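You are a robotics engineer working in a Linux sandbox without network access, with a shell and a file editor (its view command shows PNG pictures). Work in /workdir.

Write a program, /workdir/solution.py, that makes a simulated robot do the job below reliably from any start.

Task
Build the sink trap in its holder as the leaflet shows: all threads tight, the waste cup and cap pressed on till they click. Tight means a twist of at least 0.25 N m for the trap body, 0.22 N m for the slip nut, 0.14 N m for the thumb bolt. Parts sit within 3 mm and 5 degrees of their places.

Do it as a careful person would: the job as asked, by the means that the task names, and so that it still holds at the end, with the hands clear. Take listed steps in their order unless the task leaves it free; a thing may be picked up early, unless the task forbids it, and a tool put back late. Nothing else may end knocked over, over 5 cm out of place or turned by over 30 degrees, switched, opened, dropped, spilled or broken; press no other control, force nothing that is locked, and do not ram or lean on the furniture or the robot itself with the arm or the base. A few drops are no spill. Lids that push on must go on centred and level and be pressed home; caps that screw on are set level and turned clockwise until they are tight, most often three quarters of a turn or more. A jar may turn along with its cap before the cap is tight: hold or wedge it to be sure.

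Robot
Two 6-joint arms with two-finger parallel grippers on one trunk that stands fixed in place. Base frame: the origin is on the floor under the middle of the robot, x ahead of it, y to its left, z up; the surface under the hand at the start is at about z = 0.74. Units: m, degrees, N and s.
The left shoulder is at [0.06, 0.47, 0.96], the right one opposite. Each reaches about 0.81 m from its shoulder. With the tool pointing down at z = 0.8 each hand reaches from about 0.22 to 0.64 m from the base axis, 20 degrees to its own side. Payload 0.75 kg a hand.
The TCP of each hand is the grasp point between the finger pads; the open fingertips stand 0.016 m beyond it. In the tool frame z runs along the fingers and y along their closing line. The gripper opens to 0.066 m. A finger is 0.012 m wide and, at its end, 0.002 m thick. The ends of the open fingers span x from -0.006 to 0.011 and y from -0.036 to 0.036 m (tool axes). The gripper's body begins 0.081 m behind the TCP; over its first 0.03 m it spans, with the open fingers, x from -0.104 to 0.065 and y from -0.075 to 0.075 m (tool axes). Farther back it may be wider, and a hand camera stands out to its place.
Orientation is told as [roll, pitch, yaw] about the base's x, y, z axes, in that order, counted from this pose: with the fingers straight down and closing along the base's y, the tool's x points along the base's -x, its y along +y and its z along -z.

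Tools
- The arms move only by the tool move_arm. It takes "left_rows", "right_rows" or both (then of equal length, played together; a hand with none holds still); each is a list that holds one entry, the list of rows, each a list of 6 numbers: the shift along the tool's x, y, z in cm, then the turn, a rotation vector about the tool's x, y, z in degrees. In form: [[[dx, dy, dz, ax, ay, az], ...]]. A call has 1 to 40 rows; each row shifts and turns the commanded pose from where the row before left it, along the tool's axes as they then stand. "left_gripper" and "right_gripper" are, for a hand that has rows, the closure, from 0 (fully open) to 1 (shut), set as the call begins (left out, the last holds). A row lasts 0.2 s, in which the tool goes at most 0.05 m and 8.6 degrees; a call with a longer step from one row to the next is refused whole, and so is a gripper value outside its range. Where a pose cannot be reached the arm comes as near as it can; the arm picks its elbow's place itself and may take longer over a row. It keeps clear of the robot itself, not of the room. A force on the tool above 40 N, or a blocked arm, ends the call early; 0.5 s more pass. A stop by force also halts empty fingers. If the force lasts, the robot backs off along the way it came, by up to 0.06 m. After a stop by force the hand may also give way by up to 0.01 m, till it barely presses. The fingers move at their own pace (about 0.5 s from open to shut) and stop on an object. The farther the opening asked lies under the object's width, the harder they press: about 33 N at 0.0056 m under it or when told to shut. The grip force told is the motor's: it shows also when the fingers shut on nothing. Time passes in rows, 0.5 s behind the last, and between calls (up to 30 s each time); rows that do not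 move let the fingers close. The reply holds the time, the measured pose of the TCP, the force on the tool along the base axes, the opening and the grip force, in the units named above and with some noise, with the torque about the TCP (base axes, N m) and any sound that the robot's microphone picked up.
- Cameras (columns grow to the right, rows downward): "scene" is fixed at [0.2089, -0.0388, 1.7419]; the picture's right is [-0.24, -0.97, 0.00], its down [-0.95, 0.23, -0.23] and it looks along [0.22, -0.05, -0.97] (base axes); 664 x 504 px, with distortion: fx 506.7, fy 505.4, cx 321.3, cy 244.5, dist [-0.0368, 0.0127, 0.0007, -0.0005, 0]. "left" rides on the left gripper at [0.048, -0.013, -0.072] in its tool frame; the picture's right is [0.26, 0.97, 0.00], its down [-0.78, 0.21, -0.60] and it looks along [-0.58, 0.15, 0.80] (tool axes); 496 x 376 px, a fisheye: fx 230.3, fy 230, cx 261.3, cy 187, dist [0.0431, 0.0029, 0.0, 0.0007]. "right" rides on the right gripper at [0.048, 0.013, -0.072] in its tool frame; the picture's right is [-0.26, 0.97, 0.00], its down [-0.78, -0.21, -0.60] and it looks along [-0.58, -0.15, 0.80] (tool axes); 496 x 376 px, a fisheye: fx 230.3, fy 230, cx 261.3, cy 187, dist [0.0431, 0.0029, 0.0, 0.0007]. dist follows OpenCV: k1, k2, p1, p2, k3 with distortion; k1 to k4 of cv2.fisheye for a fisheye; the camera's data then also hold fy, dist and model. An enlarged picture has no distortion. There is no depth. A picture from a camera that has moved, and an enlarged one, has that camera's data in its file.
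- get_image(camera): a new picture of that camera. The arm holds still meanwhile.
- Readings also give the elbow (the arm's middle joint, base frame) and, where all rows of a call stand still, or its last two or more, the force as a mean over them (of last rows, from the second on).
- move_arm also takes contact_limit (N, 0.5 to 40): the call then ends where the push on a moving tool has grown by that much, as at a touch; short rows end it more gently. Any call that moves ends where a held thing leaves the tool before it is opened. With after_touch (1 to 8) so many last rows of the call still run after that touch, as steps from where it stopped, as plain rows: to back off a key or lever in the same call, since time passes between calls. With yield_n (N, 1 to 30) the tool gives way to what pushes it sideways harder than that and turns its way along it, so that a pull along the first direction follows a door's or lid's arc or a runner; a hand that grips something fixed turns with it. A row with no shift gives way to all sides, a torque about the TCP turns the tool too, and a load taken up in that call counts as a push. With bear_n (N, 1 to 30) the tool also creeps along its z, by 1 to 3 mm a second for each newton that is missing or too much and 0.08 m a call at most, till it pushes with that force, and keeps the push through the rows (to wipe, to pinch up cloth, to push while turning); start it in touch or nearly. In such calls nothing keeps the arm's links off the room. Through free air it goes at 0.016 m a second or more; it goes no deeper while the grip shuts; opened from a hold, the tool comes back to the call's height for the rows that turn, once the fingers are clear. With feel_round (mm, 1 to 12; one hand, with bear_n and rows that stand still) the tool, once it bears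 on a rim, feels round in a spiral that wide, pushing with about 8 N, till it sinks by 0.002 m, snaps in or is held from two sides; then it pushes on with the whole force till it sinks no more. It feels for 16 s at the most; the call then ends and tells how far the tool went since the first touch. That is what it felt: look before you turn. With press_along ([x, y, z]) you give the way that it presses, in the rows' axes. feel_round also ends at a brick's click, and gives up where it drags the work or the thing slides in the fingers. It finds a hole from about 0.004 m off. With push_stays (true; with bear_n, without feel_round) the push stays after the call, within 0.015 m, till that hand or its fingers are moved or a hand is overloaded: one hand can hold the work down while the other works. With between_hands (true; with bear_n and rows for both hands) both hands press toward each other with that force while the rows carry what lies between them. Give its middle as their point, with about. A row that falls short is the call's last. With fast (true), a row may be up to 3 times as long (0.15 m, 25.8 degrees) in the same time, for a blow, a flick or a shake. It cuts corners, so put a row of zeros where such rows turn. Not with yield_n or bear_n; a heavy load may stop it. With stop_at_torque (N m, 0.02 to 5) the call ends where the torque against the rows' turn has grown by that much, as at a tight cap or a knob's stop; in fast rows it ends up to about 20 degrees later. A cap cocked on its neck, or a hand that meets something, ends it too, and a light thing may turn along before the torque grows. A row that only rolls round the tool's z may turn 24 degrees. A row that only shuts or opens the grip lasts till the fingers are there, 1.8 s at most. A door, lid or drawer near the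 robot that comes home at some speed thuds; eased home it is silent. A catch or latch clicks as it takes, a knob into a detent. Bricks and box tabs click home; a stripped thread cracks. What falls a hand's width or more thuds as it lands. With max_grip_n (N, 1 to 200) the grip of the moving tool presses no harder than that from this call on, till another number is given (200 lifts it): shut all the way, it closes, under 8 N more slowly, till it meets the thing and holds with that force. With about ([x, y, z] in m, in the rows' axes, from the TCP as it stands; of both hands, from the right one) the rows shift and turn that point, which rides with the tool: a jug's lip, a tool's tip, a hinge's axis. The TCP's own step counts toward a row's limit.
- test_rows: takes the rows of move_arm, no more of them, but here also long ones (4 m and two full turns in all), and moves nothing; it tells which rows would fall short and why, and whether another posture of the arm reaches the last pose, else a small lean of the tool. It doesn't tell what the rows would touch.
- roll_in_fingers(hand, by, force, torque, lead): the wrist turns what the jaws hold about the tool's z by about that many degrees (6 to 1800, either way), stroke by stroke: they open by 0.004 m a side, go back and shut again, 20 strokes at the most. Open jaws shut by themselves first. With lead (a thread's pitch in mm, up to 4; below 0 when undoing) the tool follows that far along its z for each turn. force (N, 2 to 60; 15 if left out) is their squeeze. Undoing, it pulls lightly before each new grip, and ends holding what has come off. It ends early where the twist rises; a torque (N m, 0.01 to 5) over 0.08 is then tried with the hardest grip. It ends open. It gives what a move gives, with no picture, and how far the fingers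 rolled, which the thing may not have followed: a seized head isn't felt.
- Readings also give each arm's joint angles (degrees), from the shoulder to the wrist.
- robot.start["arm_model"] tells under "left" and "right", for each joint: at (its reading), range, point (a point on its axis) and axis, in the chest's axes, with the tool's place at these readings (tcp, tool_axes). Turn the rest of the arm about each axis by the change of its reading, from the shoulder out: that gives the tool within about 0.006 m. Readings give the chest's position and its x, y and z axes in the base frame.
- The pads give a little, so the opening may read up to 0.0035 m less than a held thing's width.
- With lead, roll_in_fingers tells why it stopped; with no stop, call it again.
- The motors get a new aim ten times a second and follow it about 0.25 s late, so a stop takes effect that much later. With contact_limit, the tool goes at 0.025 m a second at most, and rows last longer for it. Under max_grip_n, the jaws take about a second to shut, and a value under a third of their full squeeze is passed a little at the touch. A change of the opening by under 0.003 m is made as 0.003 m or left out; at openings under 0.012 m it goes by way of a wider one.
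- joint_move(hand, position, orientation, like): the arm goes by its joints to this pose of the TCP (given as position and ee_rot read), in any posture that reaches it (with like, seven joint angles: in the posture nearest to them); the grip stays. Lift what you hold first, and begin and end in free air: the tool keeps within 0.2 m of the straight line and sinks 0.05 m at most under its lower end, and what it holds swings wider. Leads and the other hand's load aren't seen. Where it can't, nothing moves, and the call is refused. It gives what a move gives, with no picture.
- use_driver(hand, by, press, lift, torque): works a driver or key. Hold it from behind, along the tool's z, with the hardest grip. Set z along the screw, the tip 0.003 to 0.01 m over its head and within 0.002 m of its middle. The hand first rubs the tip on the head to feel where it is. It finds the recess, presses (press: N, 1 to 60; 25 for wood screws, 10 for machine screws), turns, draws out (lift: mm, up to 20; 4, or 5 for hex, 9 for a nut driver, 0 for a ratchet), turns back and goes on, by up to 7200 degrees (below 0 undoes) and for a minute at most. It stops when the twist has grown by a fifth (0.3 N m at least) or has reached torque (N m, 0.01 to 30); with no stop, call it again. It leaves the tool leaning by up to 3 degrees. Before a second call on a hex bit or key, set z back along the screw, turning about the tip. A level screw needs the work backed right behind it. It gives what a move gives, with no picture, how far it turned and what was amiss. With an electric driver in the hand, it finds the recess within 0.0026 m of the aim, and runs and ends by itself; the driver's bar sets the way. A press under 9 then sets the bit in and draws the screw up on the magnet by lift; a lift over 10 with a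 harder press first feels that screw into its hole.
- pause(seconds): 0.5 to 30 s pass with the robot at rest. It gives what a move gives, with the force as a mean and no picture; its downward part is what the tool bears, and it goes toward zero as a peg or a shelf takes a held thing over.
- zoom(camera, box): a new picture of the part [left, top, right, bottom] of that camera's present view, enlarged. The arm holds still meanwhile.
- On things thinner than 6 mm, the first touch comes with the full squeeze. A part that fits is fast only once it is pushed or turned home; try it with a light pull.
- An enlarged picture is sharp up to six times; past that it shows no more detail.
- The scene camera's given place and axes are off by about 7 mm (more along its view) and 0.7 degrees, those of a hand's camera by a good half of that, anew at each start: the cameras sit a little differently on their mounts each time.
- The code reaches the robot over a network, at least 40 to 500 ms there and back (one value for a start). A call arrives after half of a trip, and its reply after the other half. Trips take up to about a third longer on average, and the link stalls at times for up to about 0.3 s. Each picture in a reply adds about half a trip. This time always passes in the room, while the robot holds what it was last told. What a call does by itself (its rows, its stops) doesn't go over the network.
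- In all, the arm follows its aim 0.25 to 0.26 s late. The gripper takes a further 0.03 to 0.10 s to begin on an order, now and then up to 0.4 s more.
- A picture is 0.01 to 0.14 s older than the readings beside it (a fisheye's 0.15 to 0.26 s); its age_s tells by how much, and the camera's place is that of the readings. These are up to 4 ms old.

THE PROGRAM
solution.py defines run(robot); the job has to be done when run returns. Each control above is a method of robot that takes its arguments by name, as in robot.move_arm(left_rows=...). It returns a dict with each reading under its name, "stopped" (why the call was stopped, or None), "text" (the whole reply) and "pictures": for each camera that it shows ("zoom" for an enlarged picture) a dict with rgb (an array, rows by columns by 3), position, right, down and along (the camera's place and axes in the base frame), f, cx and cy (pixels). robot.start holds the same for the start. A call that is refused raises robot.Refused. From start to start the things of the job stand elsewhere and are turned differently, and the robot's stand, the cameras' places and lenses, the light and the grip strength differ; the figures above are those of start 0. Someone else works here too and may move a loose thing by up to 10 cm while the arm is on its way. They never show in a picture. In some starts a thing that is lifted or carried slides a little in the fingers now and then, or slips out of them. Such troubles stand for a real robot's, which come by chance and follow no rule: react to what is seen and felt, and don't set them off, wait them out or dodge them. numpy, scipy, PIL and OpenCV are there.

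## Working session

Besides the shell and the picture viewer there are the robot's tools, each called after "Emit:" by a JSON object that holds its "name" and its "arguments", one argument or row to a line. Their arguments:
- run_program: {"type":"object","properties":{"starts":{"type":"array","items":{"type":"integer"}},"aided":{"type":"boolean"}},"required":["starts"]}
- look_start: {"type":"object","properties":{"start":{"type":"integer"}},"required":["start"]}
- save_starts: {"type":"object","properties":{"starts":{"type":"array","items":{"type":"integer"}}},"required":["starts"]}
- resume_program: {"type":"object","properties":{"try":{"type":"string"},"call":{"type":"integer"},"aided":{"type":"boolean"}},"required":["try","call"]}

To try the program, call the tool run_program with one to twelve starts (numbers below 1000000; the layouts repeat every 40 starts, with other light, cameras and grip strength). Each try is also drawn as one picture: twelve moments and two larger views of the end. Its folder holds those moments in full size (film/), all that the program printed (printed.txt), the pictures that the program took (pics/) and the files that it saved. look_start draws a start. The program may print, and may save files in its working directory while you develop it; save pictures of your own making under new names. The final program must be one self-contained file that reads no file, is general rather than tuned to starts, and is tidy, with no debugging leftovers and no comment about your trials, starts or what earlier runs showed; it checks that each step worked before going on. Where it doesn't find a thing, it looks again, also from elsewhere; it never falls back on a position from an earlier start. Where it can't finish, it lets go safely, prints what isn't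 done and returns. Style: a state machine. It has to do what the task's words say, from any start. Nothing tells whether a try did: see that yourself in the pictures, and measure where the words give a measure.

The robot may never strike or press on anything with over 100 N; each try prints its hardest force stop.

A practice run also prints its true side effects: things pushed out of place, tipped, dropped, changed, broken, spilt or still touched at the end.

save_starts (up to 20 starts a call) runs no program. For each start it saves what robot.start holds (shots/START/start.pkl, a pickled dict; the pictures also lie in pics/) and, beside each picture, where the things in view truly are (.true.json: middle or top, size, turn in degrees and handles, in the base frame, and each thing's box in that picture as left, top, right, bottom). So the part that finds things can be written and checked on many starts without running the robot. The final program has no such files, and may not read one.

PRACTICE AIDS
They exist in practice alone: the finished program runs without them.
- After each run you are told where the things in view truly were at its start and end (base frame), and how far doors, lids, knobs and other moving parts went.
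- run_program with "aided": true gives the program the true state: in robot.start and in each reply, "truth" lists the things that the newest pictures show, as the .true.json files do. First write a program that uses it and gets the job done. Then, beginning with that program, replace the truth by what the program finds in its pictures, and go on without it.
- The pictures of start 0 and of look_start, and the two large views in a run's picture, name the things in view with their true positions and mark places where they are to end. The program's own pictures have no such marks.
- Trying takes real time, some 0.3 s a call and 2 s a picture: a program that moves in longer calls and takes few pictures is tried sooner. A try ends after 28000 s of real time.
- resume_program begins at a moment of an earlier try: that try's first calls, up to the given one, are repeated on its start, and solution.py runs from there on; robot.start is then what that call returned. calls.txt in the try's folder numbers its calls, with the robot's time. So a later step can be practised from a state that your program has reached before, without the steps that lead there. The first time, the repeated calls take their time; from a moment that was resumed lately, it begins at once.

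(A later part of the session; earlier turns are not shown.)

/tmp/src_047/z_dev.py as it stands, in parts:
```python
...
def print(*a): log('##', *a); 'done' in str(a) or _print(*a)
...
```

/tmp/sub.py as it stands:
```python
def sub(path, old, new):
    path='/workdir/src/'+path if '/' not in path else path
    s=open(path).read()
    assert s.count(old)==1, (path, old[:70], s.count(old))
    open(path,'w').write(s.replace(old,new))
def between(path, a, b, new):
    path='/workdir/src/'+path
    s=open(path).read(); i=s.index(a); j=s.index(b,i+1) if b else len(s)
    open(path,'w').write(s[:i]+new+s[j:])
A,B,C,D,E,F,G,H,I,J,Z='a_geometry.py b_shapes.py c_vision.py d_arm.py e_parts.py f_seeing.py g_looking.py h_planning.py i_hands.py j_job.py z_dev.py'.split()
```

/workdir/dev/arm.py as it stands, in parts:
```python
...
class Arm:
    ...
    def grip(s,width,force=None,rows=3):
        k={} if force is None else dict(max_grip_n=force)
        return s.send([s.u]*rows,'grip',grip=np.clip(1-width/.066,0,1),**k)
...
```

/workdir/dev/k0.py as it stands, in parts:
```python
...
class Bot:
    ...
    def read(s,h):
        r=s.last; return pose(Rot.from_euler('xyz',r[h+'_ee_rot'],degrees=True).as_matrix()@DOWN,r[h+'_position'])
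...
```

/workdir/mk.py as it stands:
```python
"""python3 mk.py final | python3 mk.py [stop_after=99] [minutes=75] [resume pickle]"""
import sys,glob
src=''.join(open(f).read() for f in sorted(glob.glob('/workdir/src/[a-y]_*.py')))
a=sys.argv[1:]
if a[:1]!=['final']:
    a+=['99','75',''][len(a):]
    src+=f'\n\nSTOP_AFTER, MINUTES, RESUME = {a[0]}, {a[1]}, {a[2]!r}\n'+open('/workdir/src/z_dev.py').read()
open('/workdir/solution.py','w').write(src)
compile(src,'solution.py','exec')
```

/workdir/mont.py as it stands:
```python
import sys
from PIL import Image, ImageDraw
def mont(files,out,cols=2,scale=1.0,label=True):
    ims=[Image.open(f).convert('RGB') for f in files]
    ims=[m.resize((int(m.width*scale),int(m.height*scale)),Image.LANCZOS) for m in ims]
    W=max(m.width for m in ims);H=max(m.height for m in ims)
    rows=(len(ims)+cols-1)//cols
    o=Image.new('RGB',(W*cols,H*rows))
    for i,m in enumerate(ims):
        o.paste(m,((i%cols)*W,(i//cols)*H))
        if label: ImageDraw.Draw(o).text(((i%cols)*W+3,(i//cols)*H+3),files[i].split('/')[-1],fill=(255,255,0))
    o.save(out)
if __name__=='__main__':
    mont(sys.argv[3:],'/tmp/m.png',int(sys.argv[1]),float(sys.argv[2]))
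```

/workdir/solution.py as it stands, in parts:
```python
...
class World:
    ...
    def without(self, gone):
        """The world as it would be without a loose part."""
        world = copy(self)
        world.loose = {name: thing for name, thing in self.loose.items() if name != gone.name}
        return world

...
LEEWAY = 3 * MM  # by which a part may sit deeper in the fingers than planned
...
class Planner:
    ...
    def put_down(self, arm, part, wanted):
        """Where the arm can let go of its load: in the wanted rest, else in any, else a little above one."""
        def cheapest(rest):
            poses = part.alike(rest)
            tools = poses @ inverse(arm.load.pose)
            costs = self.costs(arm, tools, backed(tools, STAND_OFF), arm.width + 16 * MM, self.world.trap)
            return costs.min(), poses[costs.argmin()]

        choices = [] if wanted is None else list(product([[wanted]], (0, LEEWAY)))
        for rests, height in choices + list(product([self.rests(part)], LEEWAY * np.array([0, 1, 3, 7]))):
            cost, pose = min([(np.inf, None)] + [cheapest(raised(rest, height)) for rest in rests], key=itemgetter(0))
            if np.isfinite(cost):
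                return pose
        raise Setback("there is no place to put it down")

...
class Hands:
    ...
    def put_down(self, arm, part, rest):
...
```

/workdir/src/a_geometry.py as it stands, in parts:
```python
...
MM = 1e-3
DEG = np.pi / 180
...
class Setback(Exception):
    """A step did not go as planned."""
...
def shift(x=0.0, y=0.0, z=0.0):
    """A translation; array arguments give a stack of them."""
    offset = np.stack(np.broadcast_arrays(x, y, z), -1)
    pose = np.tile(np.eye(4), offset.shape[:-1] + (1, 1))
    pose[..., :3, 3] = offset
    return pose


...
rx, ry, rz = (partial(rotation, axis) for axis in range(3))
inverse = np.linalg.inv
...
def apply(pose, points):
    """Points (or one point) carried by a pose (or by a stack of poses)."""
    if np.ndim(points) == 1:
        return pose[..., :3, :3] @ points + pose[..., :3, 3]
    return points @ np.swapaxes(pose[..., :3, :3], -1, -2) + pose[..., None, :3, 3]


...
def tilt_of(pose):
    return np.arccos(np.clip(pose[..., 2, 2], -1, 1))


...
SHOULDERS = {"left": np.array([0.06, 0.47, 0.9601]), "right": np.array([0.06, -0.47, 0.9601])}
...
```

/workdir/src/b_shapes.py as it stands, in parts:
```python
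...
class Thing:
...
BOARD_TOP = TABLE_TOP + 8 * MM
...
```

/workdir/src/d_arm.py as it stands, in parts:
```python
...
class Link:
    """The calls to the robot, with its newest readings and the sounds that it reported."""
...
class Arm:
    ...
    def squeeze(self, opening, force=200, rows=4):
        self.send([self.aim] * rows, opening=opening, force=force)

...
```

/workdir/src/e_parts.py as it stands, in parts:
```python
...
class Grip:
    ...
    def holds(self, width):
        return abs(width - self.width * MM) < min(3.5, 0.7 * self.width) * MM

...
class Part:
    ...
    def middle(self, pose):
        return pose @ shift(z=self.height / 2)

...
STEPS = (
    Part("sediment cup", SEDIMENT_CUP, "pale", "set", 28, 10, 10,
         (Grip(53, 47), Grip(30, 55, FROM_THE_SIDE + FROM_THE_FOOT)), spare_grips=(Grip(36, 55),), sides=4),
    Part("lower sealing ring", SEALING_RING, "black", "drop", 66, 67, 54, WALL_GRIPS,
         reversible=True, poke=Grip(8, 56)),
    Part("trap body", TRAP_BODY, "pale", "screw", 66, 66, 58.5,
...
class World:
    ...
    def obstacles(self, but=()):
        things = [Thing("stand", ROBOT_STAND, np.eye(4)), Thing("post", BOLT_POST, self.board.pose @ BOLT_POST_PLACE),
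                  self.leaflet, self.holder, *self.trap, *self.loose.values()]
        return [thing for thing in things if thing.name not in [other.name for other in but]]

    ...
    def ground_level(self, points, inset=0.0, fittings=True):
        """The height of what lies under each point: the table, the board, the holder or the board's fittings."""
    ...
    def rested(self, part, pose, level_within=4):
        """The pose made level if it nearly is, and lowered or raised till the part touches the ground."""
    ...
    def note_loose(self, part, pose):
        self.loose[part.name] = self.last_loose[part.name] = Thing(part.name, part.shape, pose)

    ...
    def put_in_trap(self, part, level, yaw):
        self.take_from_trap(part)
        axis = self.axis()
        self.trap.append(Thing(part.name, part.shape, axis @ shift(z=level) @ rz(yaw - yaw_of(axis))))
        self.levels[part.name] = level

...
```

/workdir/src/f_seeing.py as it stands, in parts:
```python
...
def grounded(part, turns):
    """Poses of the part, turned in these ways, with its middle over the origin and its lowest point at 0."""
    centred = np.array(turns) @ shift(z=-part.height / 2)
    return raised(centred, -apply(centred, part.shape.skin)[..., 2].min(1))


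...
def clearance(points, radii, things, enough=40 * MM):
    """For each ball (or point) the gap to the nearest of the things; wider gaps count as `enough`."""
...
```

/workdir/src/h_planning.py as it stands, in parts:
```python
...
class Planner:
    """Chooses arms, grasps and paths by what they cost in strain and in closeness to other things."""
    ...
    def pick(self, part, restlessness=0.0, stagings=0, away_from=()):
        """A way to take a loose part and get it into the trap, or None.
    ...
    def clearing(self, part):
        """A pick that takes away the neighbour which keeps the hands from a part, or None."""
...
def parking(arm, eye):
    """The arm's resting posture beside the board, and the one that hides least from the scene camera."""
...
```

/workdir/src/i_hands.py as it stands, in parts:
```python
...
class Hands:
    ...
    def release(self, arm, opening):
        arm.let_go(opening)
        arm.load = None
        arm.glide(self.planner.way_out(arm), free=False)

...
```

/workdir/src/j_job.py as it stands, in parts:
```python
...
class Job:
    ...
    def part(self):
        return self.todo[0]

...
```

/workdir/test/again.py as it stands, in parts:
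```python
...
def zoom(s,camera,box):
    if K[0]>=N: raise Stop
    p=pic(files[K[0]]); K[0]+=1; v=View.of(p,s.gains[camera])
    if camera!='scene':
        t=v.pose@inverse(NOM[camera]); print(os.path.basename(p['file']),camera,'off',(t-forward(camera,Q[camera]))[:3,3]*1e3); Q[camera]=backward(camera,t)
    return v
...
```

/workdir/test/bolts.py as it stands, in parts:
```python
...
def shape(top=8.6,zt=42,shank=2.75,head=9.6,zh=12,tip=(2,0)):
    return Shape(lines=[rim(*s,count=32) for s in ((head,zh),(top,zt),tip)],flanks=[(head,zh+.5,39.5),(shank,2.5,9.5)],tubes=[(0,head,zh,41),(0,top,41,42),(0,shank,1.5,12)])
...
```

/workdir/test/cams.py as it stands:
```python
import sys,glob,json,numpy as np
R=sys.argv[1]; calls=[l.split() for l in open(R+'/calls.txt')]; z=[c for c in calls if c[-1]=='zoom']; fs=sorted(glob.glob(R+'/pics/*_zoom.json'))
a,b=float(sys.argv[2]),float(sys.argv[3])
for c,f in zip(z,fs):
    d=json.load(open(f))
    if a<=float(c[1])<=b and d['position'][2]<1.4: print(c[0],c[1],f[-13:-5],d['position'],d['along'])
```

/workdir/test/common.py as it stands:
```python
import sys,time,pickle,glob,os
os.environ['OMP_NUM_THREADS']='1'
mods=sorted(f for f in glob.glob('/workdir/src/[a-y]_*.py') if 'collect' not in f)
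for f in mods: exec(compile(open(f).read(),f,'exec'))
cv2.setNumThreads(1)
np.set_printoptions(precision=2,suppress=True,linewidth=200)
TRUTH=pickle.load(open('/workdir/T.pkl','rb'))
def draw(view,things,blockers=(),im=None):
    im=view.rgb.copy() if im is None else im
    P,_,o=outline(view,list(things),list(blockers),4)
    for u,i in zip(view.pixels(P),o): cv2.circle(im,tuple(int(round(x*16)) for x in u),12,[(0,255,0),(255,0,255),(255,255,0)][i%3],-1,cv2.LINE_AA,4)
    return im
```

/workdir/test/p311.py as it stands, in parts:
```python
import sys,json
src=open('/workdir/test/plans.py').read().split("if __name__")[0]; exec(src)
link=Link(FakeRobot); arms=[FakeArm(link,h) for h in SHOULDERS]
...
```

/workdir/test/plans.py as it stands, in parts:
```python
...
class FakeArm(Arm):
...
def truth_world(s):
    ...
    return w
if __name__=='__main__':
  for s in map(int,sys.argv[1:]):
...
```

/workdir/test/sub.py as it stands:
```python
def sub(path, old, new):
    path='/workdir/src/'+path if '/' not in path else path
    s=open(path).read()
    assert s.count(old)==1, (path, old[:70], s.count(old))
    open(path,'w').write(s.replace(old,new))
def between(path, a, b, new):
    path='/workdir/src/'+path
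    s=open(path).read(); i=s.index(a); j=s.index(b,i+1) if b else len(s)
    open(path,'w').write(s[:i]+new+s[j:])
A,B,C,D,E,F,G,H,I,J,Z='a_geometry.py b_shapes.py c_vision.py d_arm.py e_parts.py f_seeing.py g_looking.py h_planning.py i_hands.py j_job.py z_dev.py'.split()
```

```bash
cd /workdir && cat > /tmp/e2.py <<'E'
exec(open('/workdir/test/sub.py').read())
between(I,"        for force, rows in ((6, 6), (200, 3)):","        arm.load = Thing(thing.name, thing.shape, inverse(arm.tool) @ self.world.loose.pop",'''        arm.squeeze(0, force=6, rows=6)
        arm.squeeze(0, rows=3)
        width = arm.width
        if not grip.holds(width):
            self.release(arm, grip.opening)
            del self.world.loose[thing.name]
            raise Setback(f"the fingers closed to {width / MM:.0f} mm on it")
''')
E
python3 /tmp/e2.py; cat > test/odd.py <<'E'
import sys
src=open('/workdir/test/plans.py').read().split("if __name__")[0]; exec(src)
link=Link(FakeRobot); arms=[FakeArm(link,h) for h in SHOULDERS]
for a in arms: a.q=parking(a,np.array([.2,0,1.7]))[0]; a.has_bearings=True
rng=np.random.default_rng(int(sys.argv[1])); T0=time.time()
def chain(P,w,p):
    txt=''
    for n in range(5):
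        t0=time.process_time(); k=P.pick(p,0,min(n,3)) or P.clearing(p)
        if not k: return False,txt+' NONE'
        held=inverse(k.pose)@k.tool; txt+=f' {k.arm.side[0].upper()}{round((np.pi-tilt_of(held))/DEG)}h{k.grip.height}'+'N'*(k.grip.play==9)+f'({time.process_time()-t0:.0f}s)'
        if k.rest is None: return True,txt
        w.loose[k.part.name].pose=k.rest; txt+=('' if k.part is p else ' CLEAR '+k.part.name)+'>'+('lie' if tilt_of(k.rest)>1 else 'up')
    return False,txt+' LOOP'
def setup(s,i):
    w=truth_world(s)
    for p in STEPS[:i]: del w.loose[p.name]; w.put_in_trap(p,p.seat*MM,np.pi)
    return w,Planner(w,arms),STEPS[i]
if sys.argv[1]=='0':
    for yaw in (86,99):
        w,P,p=setup(36,9); w.loose[p.name].pose=w.rested(p,shift(.399,-.144,.758)@rz(yaw*DEG+np.pi/2)@ry(np.pi/2)@shift(z=-p.height/2)); print('316',chain(P,w,p))
    w,P,p=setup(3,0); w.leaflet.pose=shift(.757,.019,.741)@rz(-4*DEG)@shift(-.0965)@ry(-63*DEG)
    w.loose[p.name].pose=w.rested(p,shift(.631,.072,.768)@ry(np.pi/2)@shift(z=-p.height/2)); print('323',chain(P,w,p))
while time.time()-T0<float(sys.argv[2]):
    s=int(rng.integers(40)); i=int(rng.choice([0,0,1,2,3,4,5,6,6,7,8,9,9,9,10])); w,P,p=setup(s,i); start=p.middle(w.loose.pop(p.name).pose)[:3,3]
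    for _ in range(100):
        lean=rng.choice({0:[0,90,90,180],2:[0,90,90],3:[90],5:[0,90,180],6:[0,90,90,180],9:[90]}.get(i,[0]))
        turn=grounded(p,[rz(rng.uniform(0,7))@ry(lean*DEG)@rz(rng.choice([77,-77])*DEG*(i==2))])[0]
        u=rng.uniform(); xy=start[:2]*u+(1-u)*w.holder.pose[:2,3]+rng.normal(0,.05,2)
        pose=w.rested(p,shift(*xy,BOARD_TOP)@turn); skin=apply(pose,p.shape.skin)
        if clearance(skin,0,w.obstacles()).min()>.001 and xy[0]>.24 and np.ptp(w.ground_level(skin,fittings=False))<.009: break
    w.note_loose(p,pose); ok,txt=chain(P,w,p)
    print('ok ' if ok else 'BAD',s,p.name,lean,(apply(inverse(w.board.pose),p.middle(pose)[:3,3])*1e3).round(),pose[:3,2].round(1),txt,flush=True)
E
(python3 test/odd.py 0 150 > /tmp/o0.txt 2>&1 &  python3 test/odd.py 1 160 > /tmp/o1.txt 2>&1; wait); head -3 /tmp/o0.txt; cat /tmp/o[01].txt | cut -c1-3 | sort | uniq -c; grep -h -v '^ok' /tmp/o[01].txt
```

```text
316 (True, ' R60h17(9s)>lie R52h36.7(0s)')
316 (True, ' R60h26(0s)')
323 (True, ' L36h64.2(19s) CLEAR trap body>up L112h30(12s)>lie L52h53(0s)')
      2 316
      1 323
      1 BAD
     98 ok 
316 (True, ' R60h17(9s)>lie R52h36.7(0s)')
316 (True, ' R60h26(0s)')
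323 (True, ' L36h64.2(19s) CLEAR trap body>up L112h30(12s)>lie L52h53(0s)')
BAD 14 waste cup 90 [109.  62.  28.] [-0.9  0.4  0. ]  NONE
```

```bash
cd /workdir && cat > /tmp/e3.py <<'E'
exec(open('/workdir/test/sub.py').read())
sub(H,'''        choices = [] if wanted is None else list(product([[wanted]], (0, LEEWAY)))
        for rests, height in choices + list(product([self.rests(part, part.rolls)], LEEWAY * np.array([0, 1, 3, 7]))):
''','''        liked = [[] if wanted is None else [wanted], self.rests(part, part.lying)]
        others = product([self.rests(part, part.rolls)], LEEWAY * np.array([0, 1, 3, 7]))
        for rests, height in (*product(liked, (0, LEEWAY)), *others):
''')
sub(H,"in the wanted rest, else in any, else a little above one.","in the wanted rest, a usual one, any one, or a little above one.")
E
python3 /tmp/e3.py; cat > /tmp/t1.py <<'E'
import sys
src=open('/workdir/test/plans.py').read().split("if __name__")[0]; exec(src)
link=Link(FakeRobot); arms=[FakeArm(link,h) for h in SHOULDERS]
for a in arms: a.q=parking(a,np.array([.2,0,1.7]))[0]; a.has_bearings=True
w=truth_world(3); P=Planner(w,arms)
for p in STEPS:
    k=P.pick(p); a=k.arm; a.load=Thing(p.name,p.shape,inverse(k.tool)@k.pose); w2=w.without(p); FakeArm.width=k.grip.width*MM
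    r=Planner(w2,arms).put_down(a,p,k.rest); print(p.name,k.rest is None,r[:3,3].round(3),round(tilt_of(r)/DEG)); a.load=None; FakeArm.width=.066
    del w.loose[p.name]; w.put_in_trap(p,p.seat*MM,np.pi)
E
(python3 test/plans.py 36 31 7 8 12 16 > /tmp/p0.txt 2>&1; python3 /tmp/t1.py >> /tmp/p0.txt 2>&1) & python3 test/plans.py 20 24 28 29 37 38 3 > /tmp/p1.txt 2>&1; wait; cat /tmp/p[01].txt; python3 mk.py final; python3 test/lint.py | tail -3; awk 'length>120' solution.py; diff /tmp/solution_047.py solution.py | grep -c '^[<>]'
```

```text
36 [ 50 -12] 38s cup R36:0.8w|rin R28:0.1vw|bod L36f>up>R28:0.1w [R28 120 3.0]|tub R36:0.0w|was R36:0.0vw|nut R36:0.2w [R28 120 3.0]|cup R36:0.0w|rin R36:0.0ww|str R36:0.0w|bol R112>lie>L60:3.2w H80 [R44 100 4.4]|cap R28:0.1w
31 [ 55 -12] 27s cup R52:2.3ww|rin R36:0.0w|bod L60f>up>R36:0.0w [R36 120 3.3]|tub R36:0.5w|was L36>up>R36:0.0w|nut R36:0.0ww [R36 120 3.3]|cup R36:0.0w|rin R36:0.0w|str R36:0.0ww|bol R60:1.2ww H80f [R44 80 4.9]|cap R36:0.0w
7 [ 45 -12] 26s cup R36:0.1w|rin R36:0.0w|bod L52:5.3ww [R28 120 3.0]|tub R36:0.0w|was R36:0.0vww|nut R28:0.1vww [R28 120 3.0]|cup R36:0.0w|rin R36:0.0ww|str R36:0.0w|bol L68f>lie>R52:1.5vw H68f [R36 90 4.3]|cap R28:0.1w
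8 [45  4] 21s cup L36:0.0|rin L36:0.0w|bod L36:0.0w [L28 120 3.1]|tub L36:0.0w|was L36:0.1vw|nut L36:0.0w [L28 120 3.2]|cup R36:0.1w|rin R36:0.1w|str R36:0.2ww|bol R52:0.8ww H68f [L44 100 4.0]|cap R36:0.3w
12 [45 -2] 27s cup L36:0.0w|rin L36:0.0w|bod L100>lie>L52:0.8w [R36 120 3.2]|tub L36:0.0w|was L36:0.5w|nut L36:0.0ww [R36 120 3.2]|cup R36:0.0w|rin R36:0.0w|str R36:0.0ww|bol R90>lie>R52:0.6ww H68 [L44 100 4.3]|cap R28:0.2w
16 [50 -6] 11s cup L44:1.1w|rin R36:0.1vw|bod L44:2.1w [R36 120 3.2]|tub L52:1.3w|was R28:0.1vw|nut R36:0.0w [R36 120 3.2]|cup R36:0.0w|rin R36:0.0ww|str R44:0.3w|bol R68:4.7ww H80f [R44 110 3.7]|cap R36:0.1w
sediment cup True [0.4  0.12 0.75] 0
lower sealing ring True [0.38 0.01 0.75] 0
trap body True [0.38 0.12 0.75] 0
dip tube True [0.35 0.06 0.76] 90
red washer True [0.36 0.04 0.75] 0
slip nut True [ 0.4  -0.28  0.75] 0
waste cup True [ 0.38 -0.01  0.75] 0
upper sealing ring True [0.38 0.01 0.75] 0
waste strainer True [0.38 0.01 0.75] 0
thumb bolt False [0.36 0.14 0.76] 90
waste cap True [ 0.36 -0.24  0.75] 0
20 [45 -6] 21s cup L36:0.1w|rin L36:0.0w|bod L68:3.2w [R28 120 3.0]|tub R36:0.0w|was R36:0.1vvw|nut R20:0.5vw [R28 120 3.0]|cup R36:0.0w|rin R36:0.0ww|str R36:0.0ww|bol R68:2.7vww H68f [R44 110 3.7]|cap R28:0.1w
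24 [50 -2] 22s cup L36:0.1|rin L36:0.0vw|bod L44>up>R36:0.1ww [R36 100 4.2]|tub L44:0.4w|was R36:0.2vw|nut L36:0.4w [R36 90 4.2]|cup R36:0.1w|rin R36:0.1w|str R36:0.2w|bol R52:0.8ww H68 [R44 70 5.6]|cap R36:0.4w
28 [50 -2] 17s cup L36:0.1|rin L36:0.0w|bod L68:2.5w [R36 100 4.2]|tub L44:0.4w|was L36:0.3w|nut R36:0.0vw [R36 90 4.2]|cup R36:0.1ww|rin R36:0.1w|str R36:0.1w|bol R52:1.1ww H68 [R44 70 5.6]|cap R36:0.2w
29 [50 -2] 27s cup L36:0.1|rin L36:0.0w|bod L124>lie>L52:1.5w [R36 100 4.2]|tub L44:0.4w|was L36:0.3w|nut R36:0.1ww [R36 90 4.2]|cup R36:0.1w|rin R36:0.1w|str R36:0.1ww|bol L68:2.5ww H68 [R44 70 5.6]|cap R36:0.2w
37 [50 -2] 30s cup L36:0.1|rin L36:0.0w|bod L52>up>L36:0.3w [R36 100 4.2]|tub L44:0.4w|was L36:0.3w|nut R36:0.1vww [R36 90 4.2]|cup R36:0.1w|rin R36:0.1w|str R36:0.2w|bol R52:0.8ww H68 [R44 70 5.6]|cap R44:0.2ww
38 [45 -2] 37s cup L36:0.0w|rin L36:0.0vww|bod L44>up>R36:0.0ww [R36 120 3.2]|tub L36:0.0w|was L36:0.4w|nut R36:0.0w [R36 120 3.2]|cup R36:0.0w|rin R36:0.0w|str R36:0.0w|bol R124f>lie>L52:0.7w H68 [L44 100 4.3]|cap R36:0.3w
3 [50 -6] 14s cup L52:1.5w|rin R36:0.1vw|bod L44:1.5w [R36 120 3.2]|tub L52:1.3w|was L44:1.0w|nut R36:0.1w [R36 120 3.2]|cup R36:0.0w|rin R36:0.0ww|str R36:0.0ww|bol L124f>lie>R52:0.7vww H80f [R44 110 3.7]|cap R36:0.0ww
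unused globals []
unused methods []
unknown attrs []
66
```

```bash
cd /workdir && for d in runs/047_*; do echo $d $(stat -c %y $d/pics/000_scene.png | cut -c12-19) $(stat -c %y $d/film.png | cut -c12-19) $(stat -c %y $d/solution.py | cut -c12-19); done; grep -h "^END" runs/046_*/out.txt; cp solution.py /tmp/solution_051.py; cp -r src /tmp/src_051
```

```text
runs/047_start302 00:00:00 00:00:00 04:48:20
runs/047_start303 00:00:00 00:00:00 04:46:51
runs/047_start305 00:00:00 00:00:00 04:47:32
runs/047_start306 00:00:00 00:00:00 04:48:14
runs/047_start307 00:00:00 00:00:00 04:47:34
runs/047_start311 00:00:00 00:00:00 04:46:47
runs/047_start313 00:00:00 00:00:00 04:48:19
runs/047_start316 00:00:00 00:00:00 04:48:17
runs/047_start321 00:00:00 00:00:00 04:46:51
runs/047_start323 00:00:00 00:00:00 04:47:33
runs/047_start325 00:00:00 00:00:00 04:47:29
runs/047_start339 00:00:00 00:00:00 04:46:49
END 1867.1 real 4172
END 536.6 real 1209
END 1901.7 real 5218
END 1687.3 real 3730
END 1459.8 real 3844
END 1544.0 real 3968
END 1441.5 real 3910
END 1591.2 real 3823
END 1518.5 real 3775
END 1780.2 real 4428
END 1453.1 real 3573
END 1556.5 real 4067
```

```bash
cd /workdir && sed -n 45,85p runs/047_start303/calls.txt | tr '\n' ';'; echo; python3 test/cams.py runs/047_start303 80 140
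```

```text
45 114.7 s move_arm;46 116.3 s move_arm;47 118.0 s move_arm;48 119.7 s move_arm;49 121.3 s move_arm;50 122.9 s move_arm;51 124.8 s move_arm;52 126.4 s move_arm;53 129.3 s move_arm;54 135.6 s move_arm;55 135.9 s zoom;56 136.3 s zoom;57 136.7 s zoom;58 137.0 s zoom;59 137.4 s zoom;60 137.8 s zoom;61 156.3 s move_arm;62 156.6 s zoom;63 159.5 s move_arm;64 159.8 s zoom;65 162.0 s move_arm;66 163.8 s move_arm;67 165.8 s move_arm;68 170.2 s move_arm;69 170.5 s zoom;70 178.6 s move_arm;71 178.8 s zoom;72 181.2 s move_arm;73 181.5 s zoom;74 183.4 s move_arm;75 184.9 s move_arm;76 186.5 s move_arm;77 186.7 s zoom;78 188.5 s move_arm;79 190.0 s move_arm;80 191.5 s move_arm;81 193.3 s move_arm;82 194.9 s move_arm;83 196.2 s move_arm;84 199.2 s move_arm;85 199.4 s zoom;
29 82.8 037_zoom [0.4243, -0.0828, 0.9023] [0.875, -0.3716, -0.3104]
31 85.5 039_zoom [0.4235, -0.0816, 0.885] [0.881, -0.3621, -0.3045]
33 87.7 041_zoom [0.4236, -0.0817, 0.8776] [0.88, -0.3669, -0.3015]
40 99.7 051_zoom [0.3882, -0.0712, 0.9046] [0.8807, -0.3672, -0.299]
42 109.4 054_zoom [0.4482, -0.1024, 0.8711] [-0.1099, 0.8839, -0.4546]
44 112.4 056_zoom [0.4464, -0.0885, 0.8427] [-0.1157, 0.8829, -0.455]
```

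```bash
cd /workdir && cat > solution.py <<'E'
def run(robot):
    def show(r, look=True):
        z = robot.zoom(camera="right", box=[70, 0, 450, 260]) if look else {}
        print(r["clock"], r["right_position"], r["right_ee_rot"], r["right_width"], r["right_grip_force"], r["right_ft_force"], [(t["centre"], t.get("tilt")) for t in z.get("truth") or [] if t["name"] == "sealing ring"])
    show(robot.start)
    show(robot.move_arm(right_rows=[[[0] * 6] * 6], right_gripper=1, max_grip_n=6), False)
    show(robot.move_arm(right_rows=[[[0] * 6] * 3], right_gripper=1, max_grip_n=200))
E
```

```text
(no output)
```

Emit:
{"name": "resume_program", "arguments": {
  "try": "047_start303",
  "call": 50,
  "aided": true
}}

```text
start 303: the program ran to its end; ended at 128 s after 4 calls; force stops 0; side effects: none; picture: runs/051_start303/film.png
truly, at the start (base frame, m): sediment cup middle [0.538, 0.02, 0.776], turned -30.0 degrees; sealing ring middle [0.458, 0.01, 0.757], turned -90.0 degrees; dip tube middle [0.368, 0.008, 0.795], turned 0.0 degrees; red washer middle [0.332, -0.192, 0.751], turned -86.0 degrees; sealing ring middle [0.458, -0.24, 0.757], turned -90.0 degrees; waste strainer middle [0.571, -0.352, 0.756], turned 76.0 degrees; trap body middle [0.541, 0.155, 0.776], turned 55.0 degrees; slip nut middle [0.361, -0.122, 0.758], turned -56.0 degrees; waste cup middle [0.572, -0.245, 0.768], turned -22.0 degrees; thumb bolt middle [0.324, -0.303, 0.757], turned -157.0 degrees; waste cap middle [0.427, -0.368, 0.755], turned 162.0 degrees; blue work board middle [0.468, -0.115, 0.751], turned -90.0 degrees; trap holder middle [0.503, -0.115, 0.762], turned -90.0 degrees; sink trap leaflet middle [0.747, -0.142, 0.873], turned -95.0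 degrees
truly, at the end (base frame, m): sediment cup middle [0.503, -0.115, 0.786], turned -90.0 degrees; sealing ring middle [0.458, 0.007, 0.758], turned -93.0 degrees; dip tube middle [0.368, 0.008, 0.795], turned 0.0 degrees; red washer middle [0.332, -0.192, 0.751], turned -86.0 degrees; sealing ring middle [0.458, -0.24, 0.757], turned -90.0 degrees; waste strainer middle [0.571, -0.352, 0.756], turned 76.0 degrees; trap body middle [0.541, 0.155, 0.776], turned 55.0 degrees; slip nut middle [0.361, -0.122, 0.758], turned -56.0 degrees; waste cup middle [0.572, -0.245, 0.768], turned -22.0 degrees; thumb bolt middle [0.324, -0.303, 0.757], turned -156.0 degrees; waste cap middle [0.427, -0.368, 0.755], turned 162.0 degrees; blue work board middle [0.468, -0.115, 0.751], turned -90.0 degrees; trap holder middle [0.503, -0.115, 0.762], turned -90.0 degrees; sink trap leaflet middle [0.747, -0.142, 0.873], turned -95.0 degrees
122.9 [0.4318, 0.0006, 0.7752] [-0.8, -26.8, 108.1] 0.0166 0.1 [-3.5, -3.4, -0.9] [([0.458, 0.01, 0.757], 0), ([0.458, -0.24, 0.757], 0)]
126.0 [0.4319, 0.0007, 0.7754] [-0.8, -26.8, 108.2] 0.0 22.7 [-3.3, -3.0, 0.1] []
127.3 [0.432, 0.0009, 0.7757] [-0.9, -26.8, 108.2] 0.0 23.2 [-2.9, -2.6, -0.5] [([0.458, 0.007, 0.758], 4), ([0.458, -0.24, 0.757], 0)]
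```

```bash
cd /workdir && cp /tmp/solution_051.py solution.py; python3 mont.py 3 0.9 runs/047_start303/pics/056_zoom.png runs/051_start303/pics/*zoom.png
```

```text
(no output)
```

View /tmp/m.png

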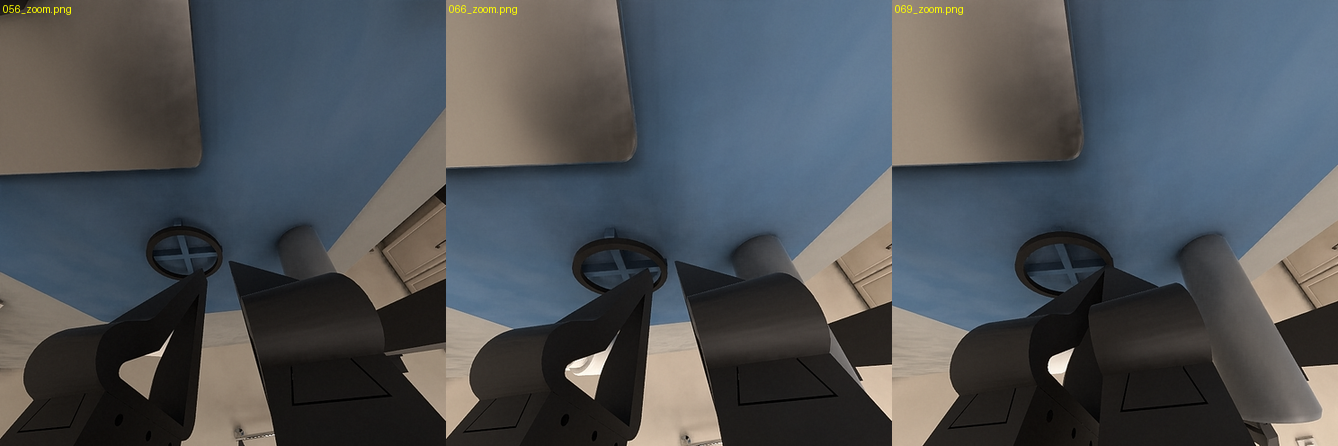

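```bash
cd /workdir && python3 mk.py final && md5sum solution.py /tmp/solution_051.py
```

```text
e2316f02abfd9b26f9ad054842f595ea  solution.py
e2316f02abfd9b26f9ad054842f595ea  /tmp/solution_051.py
```

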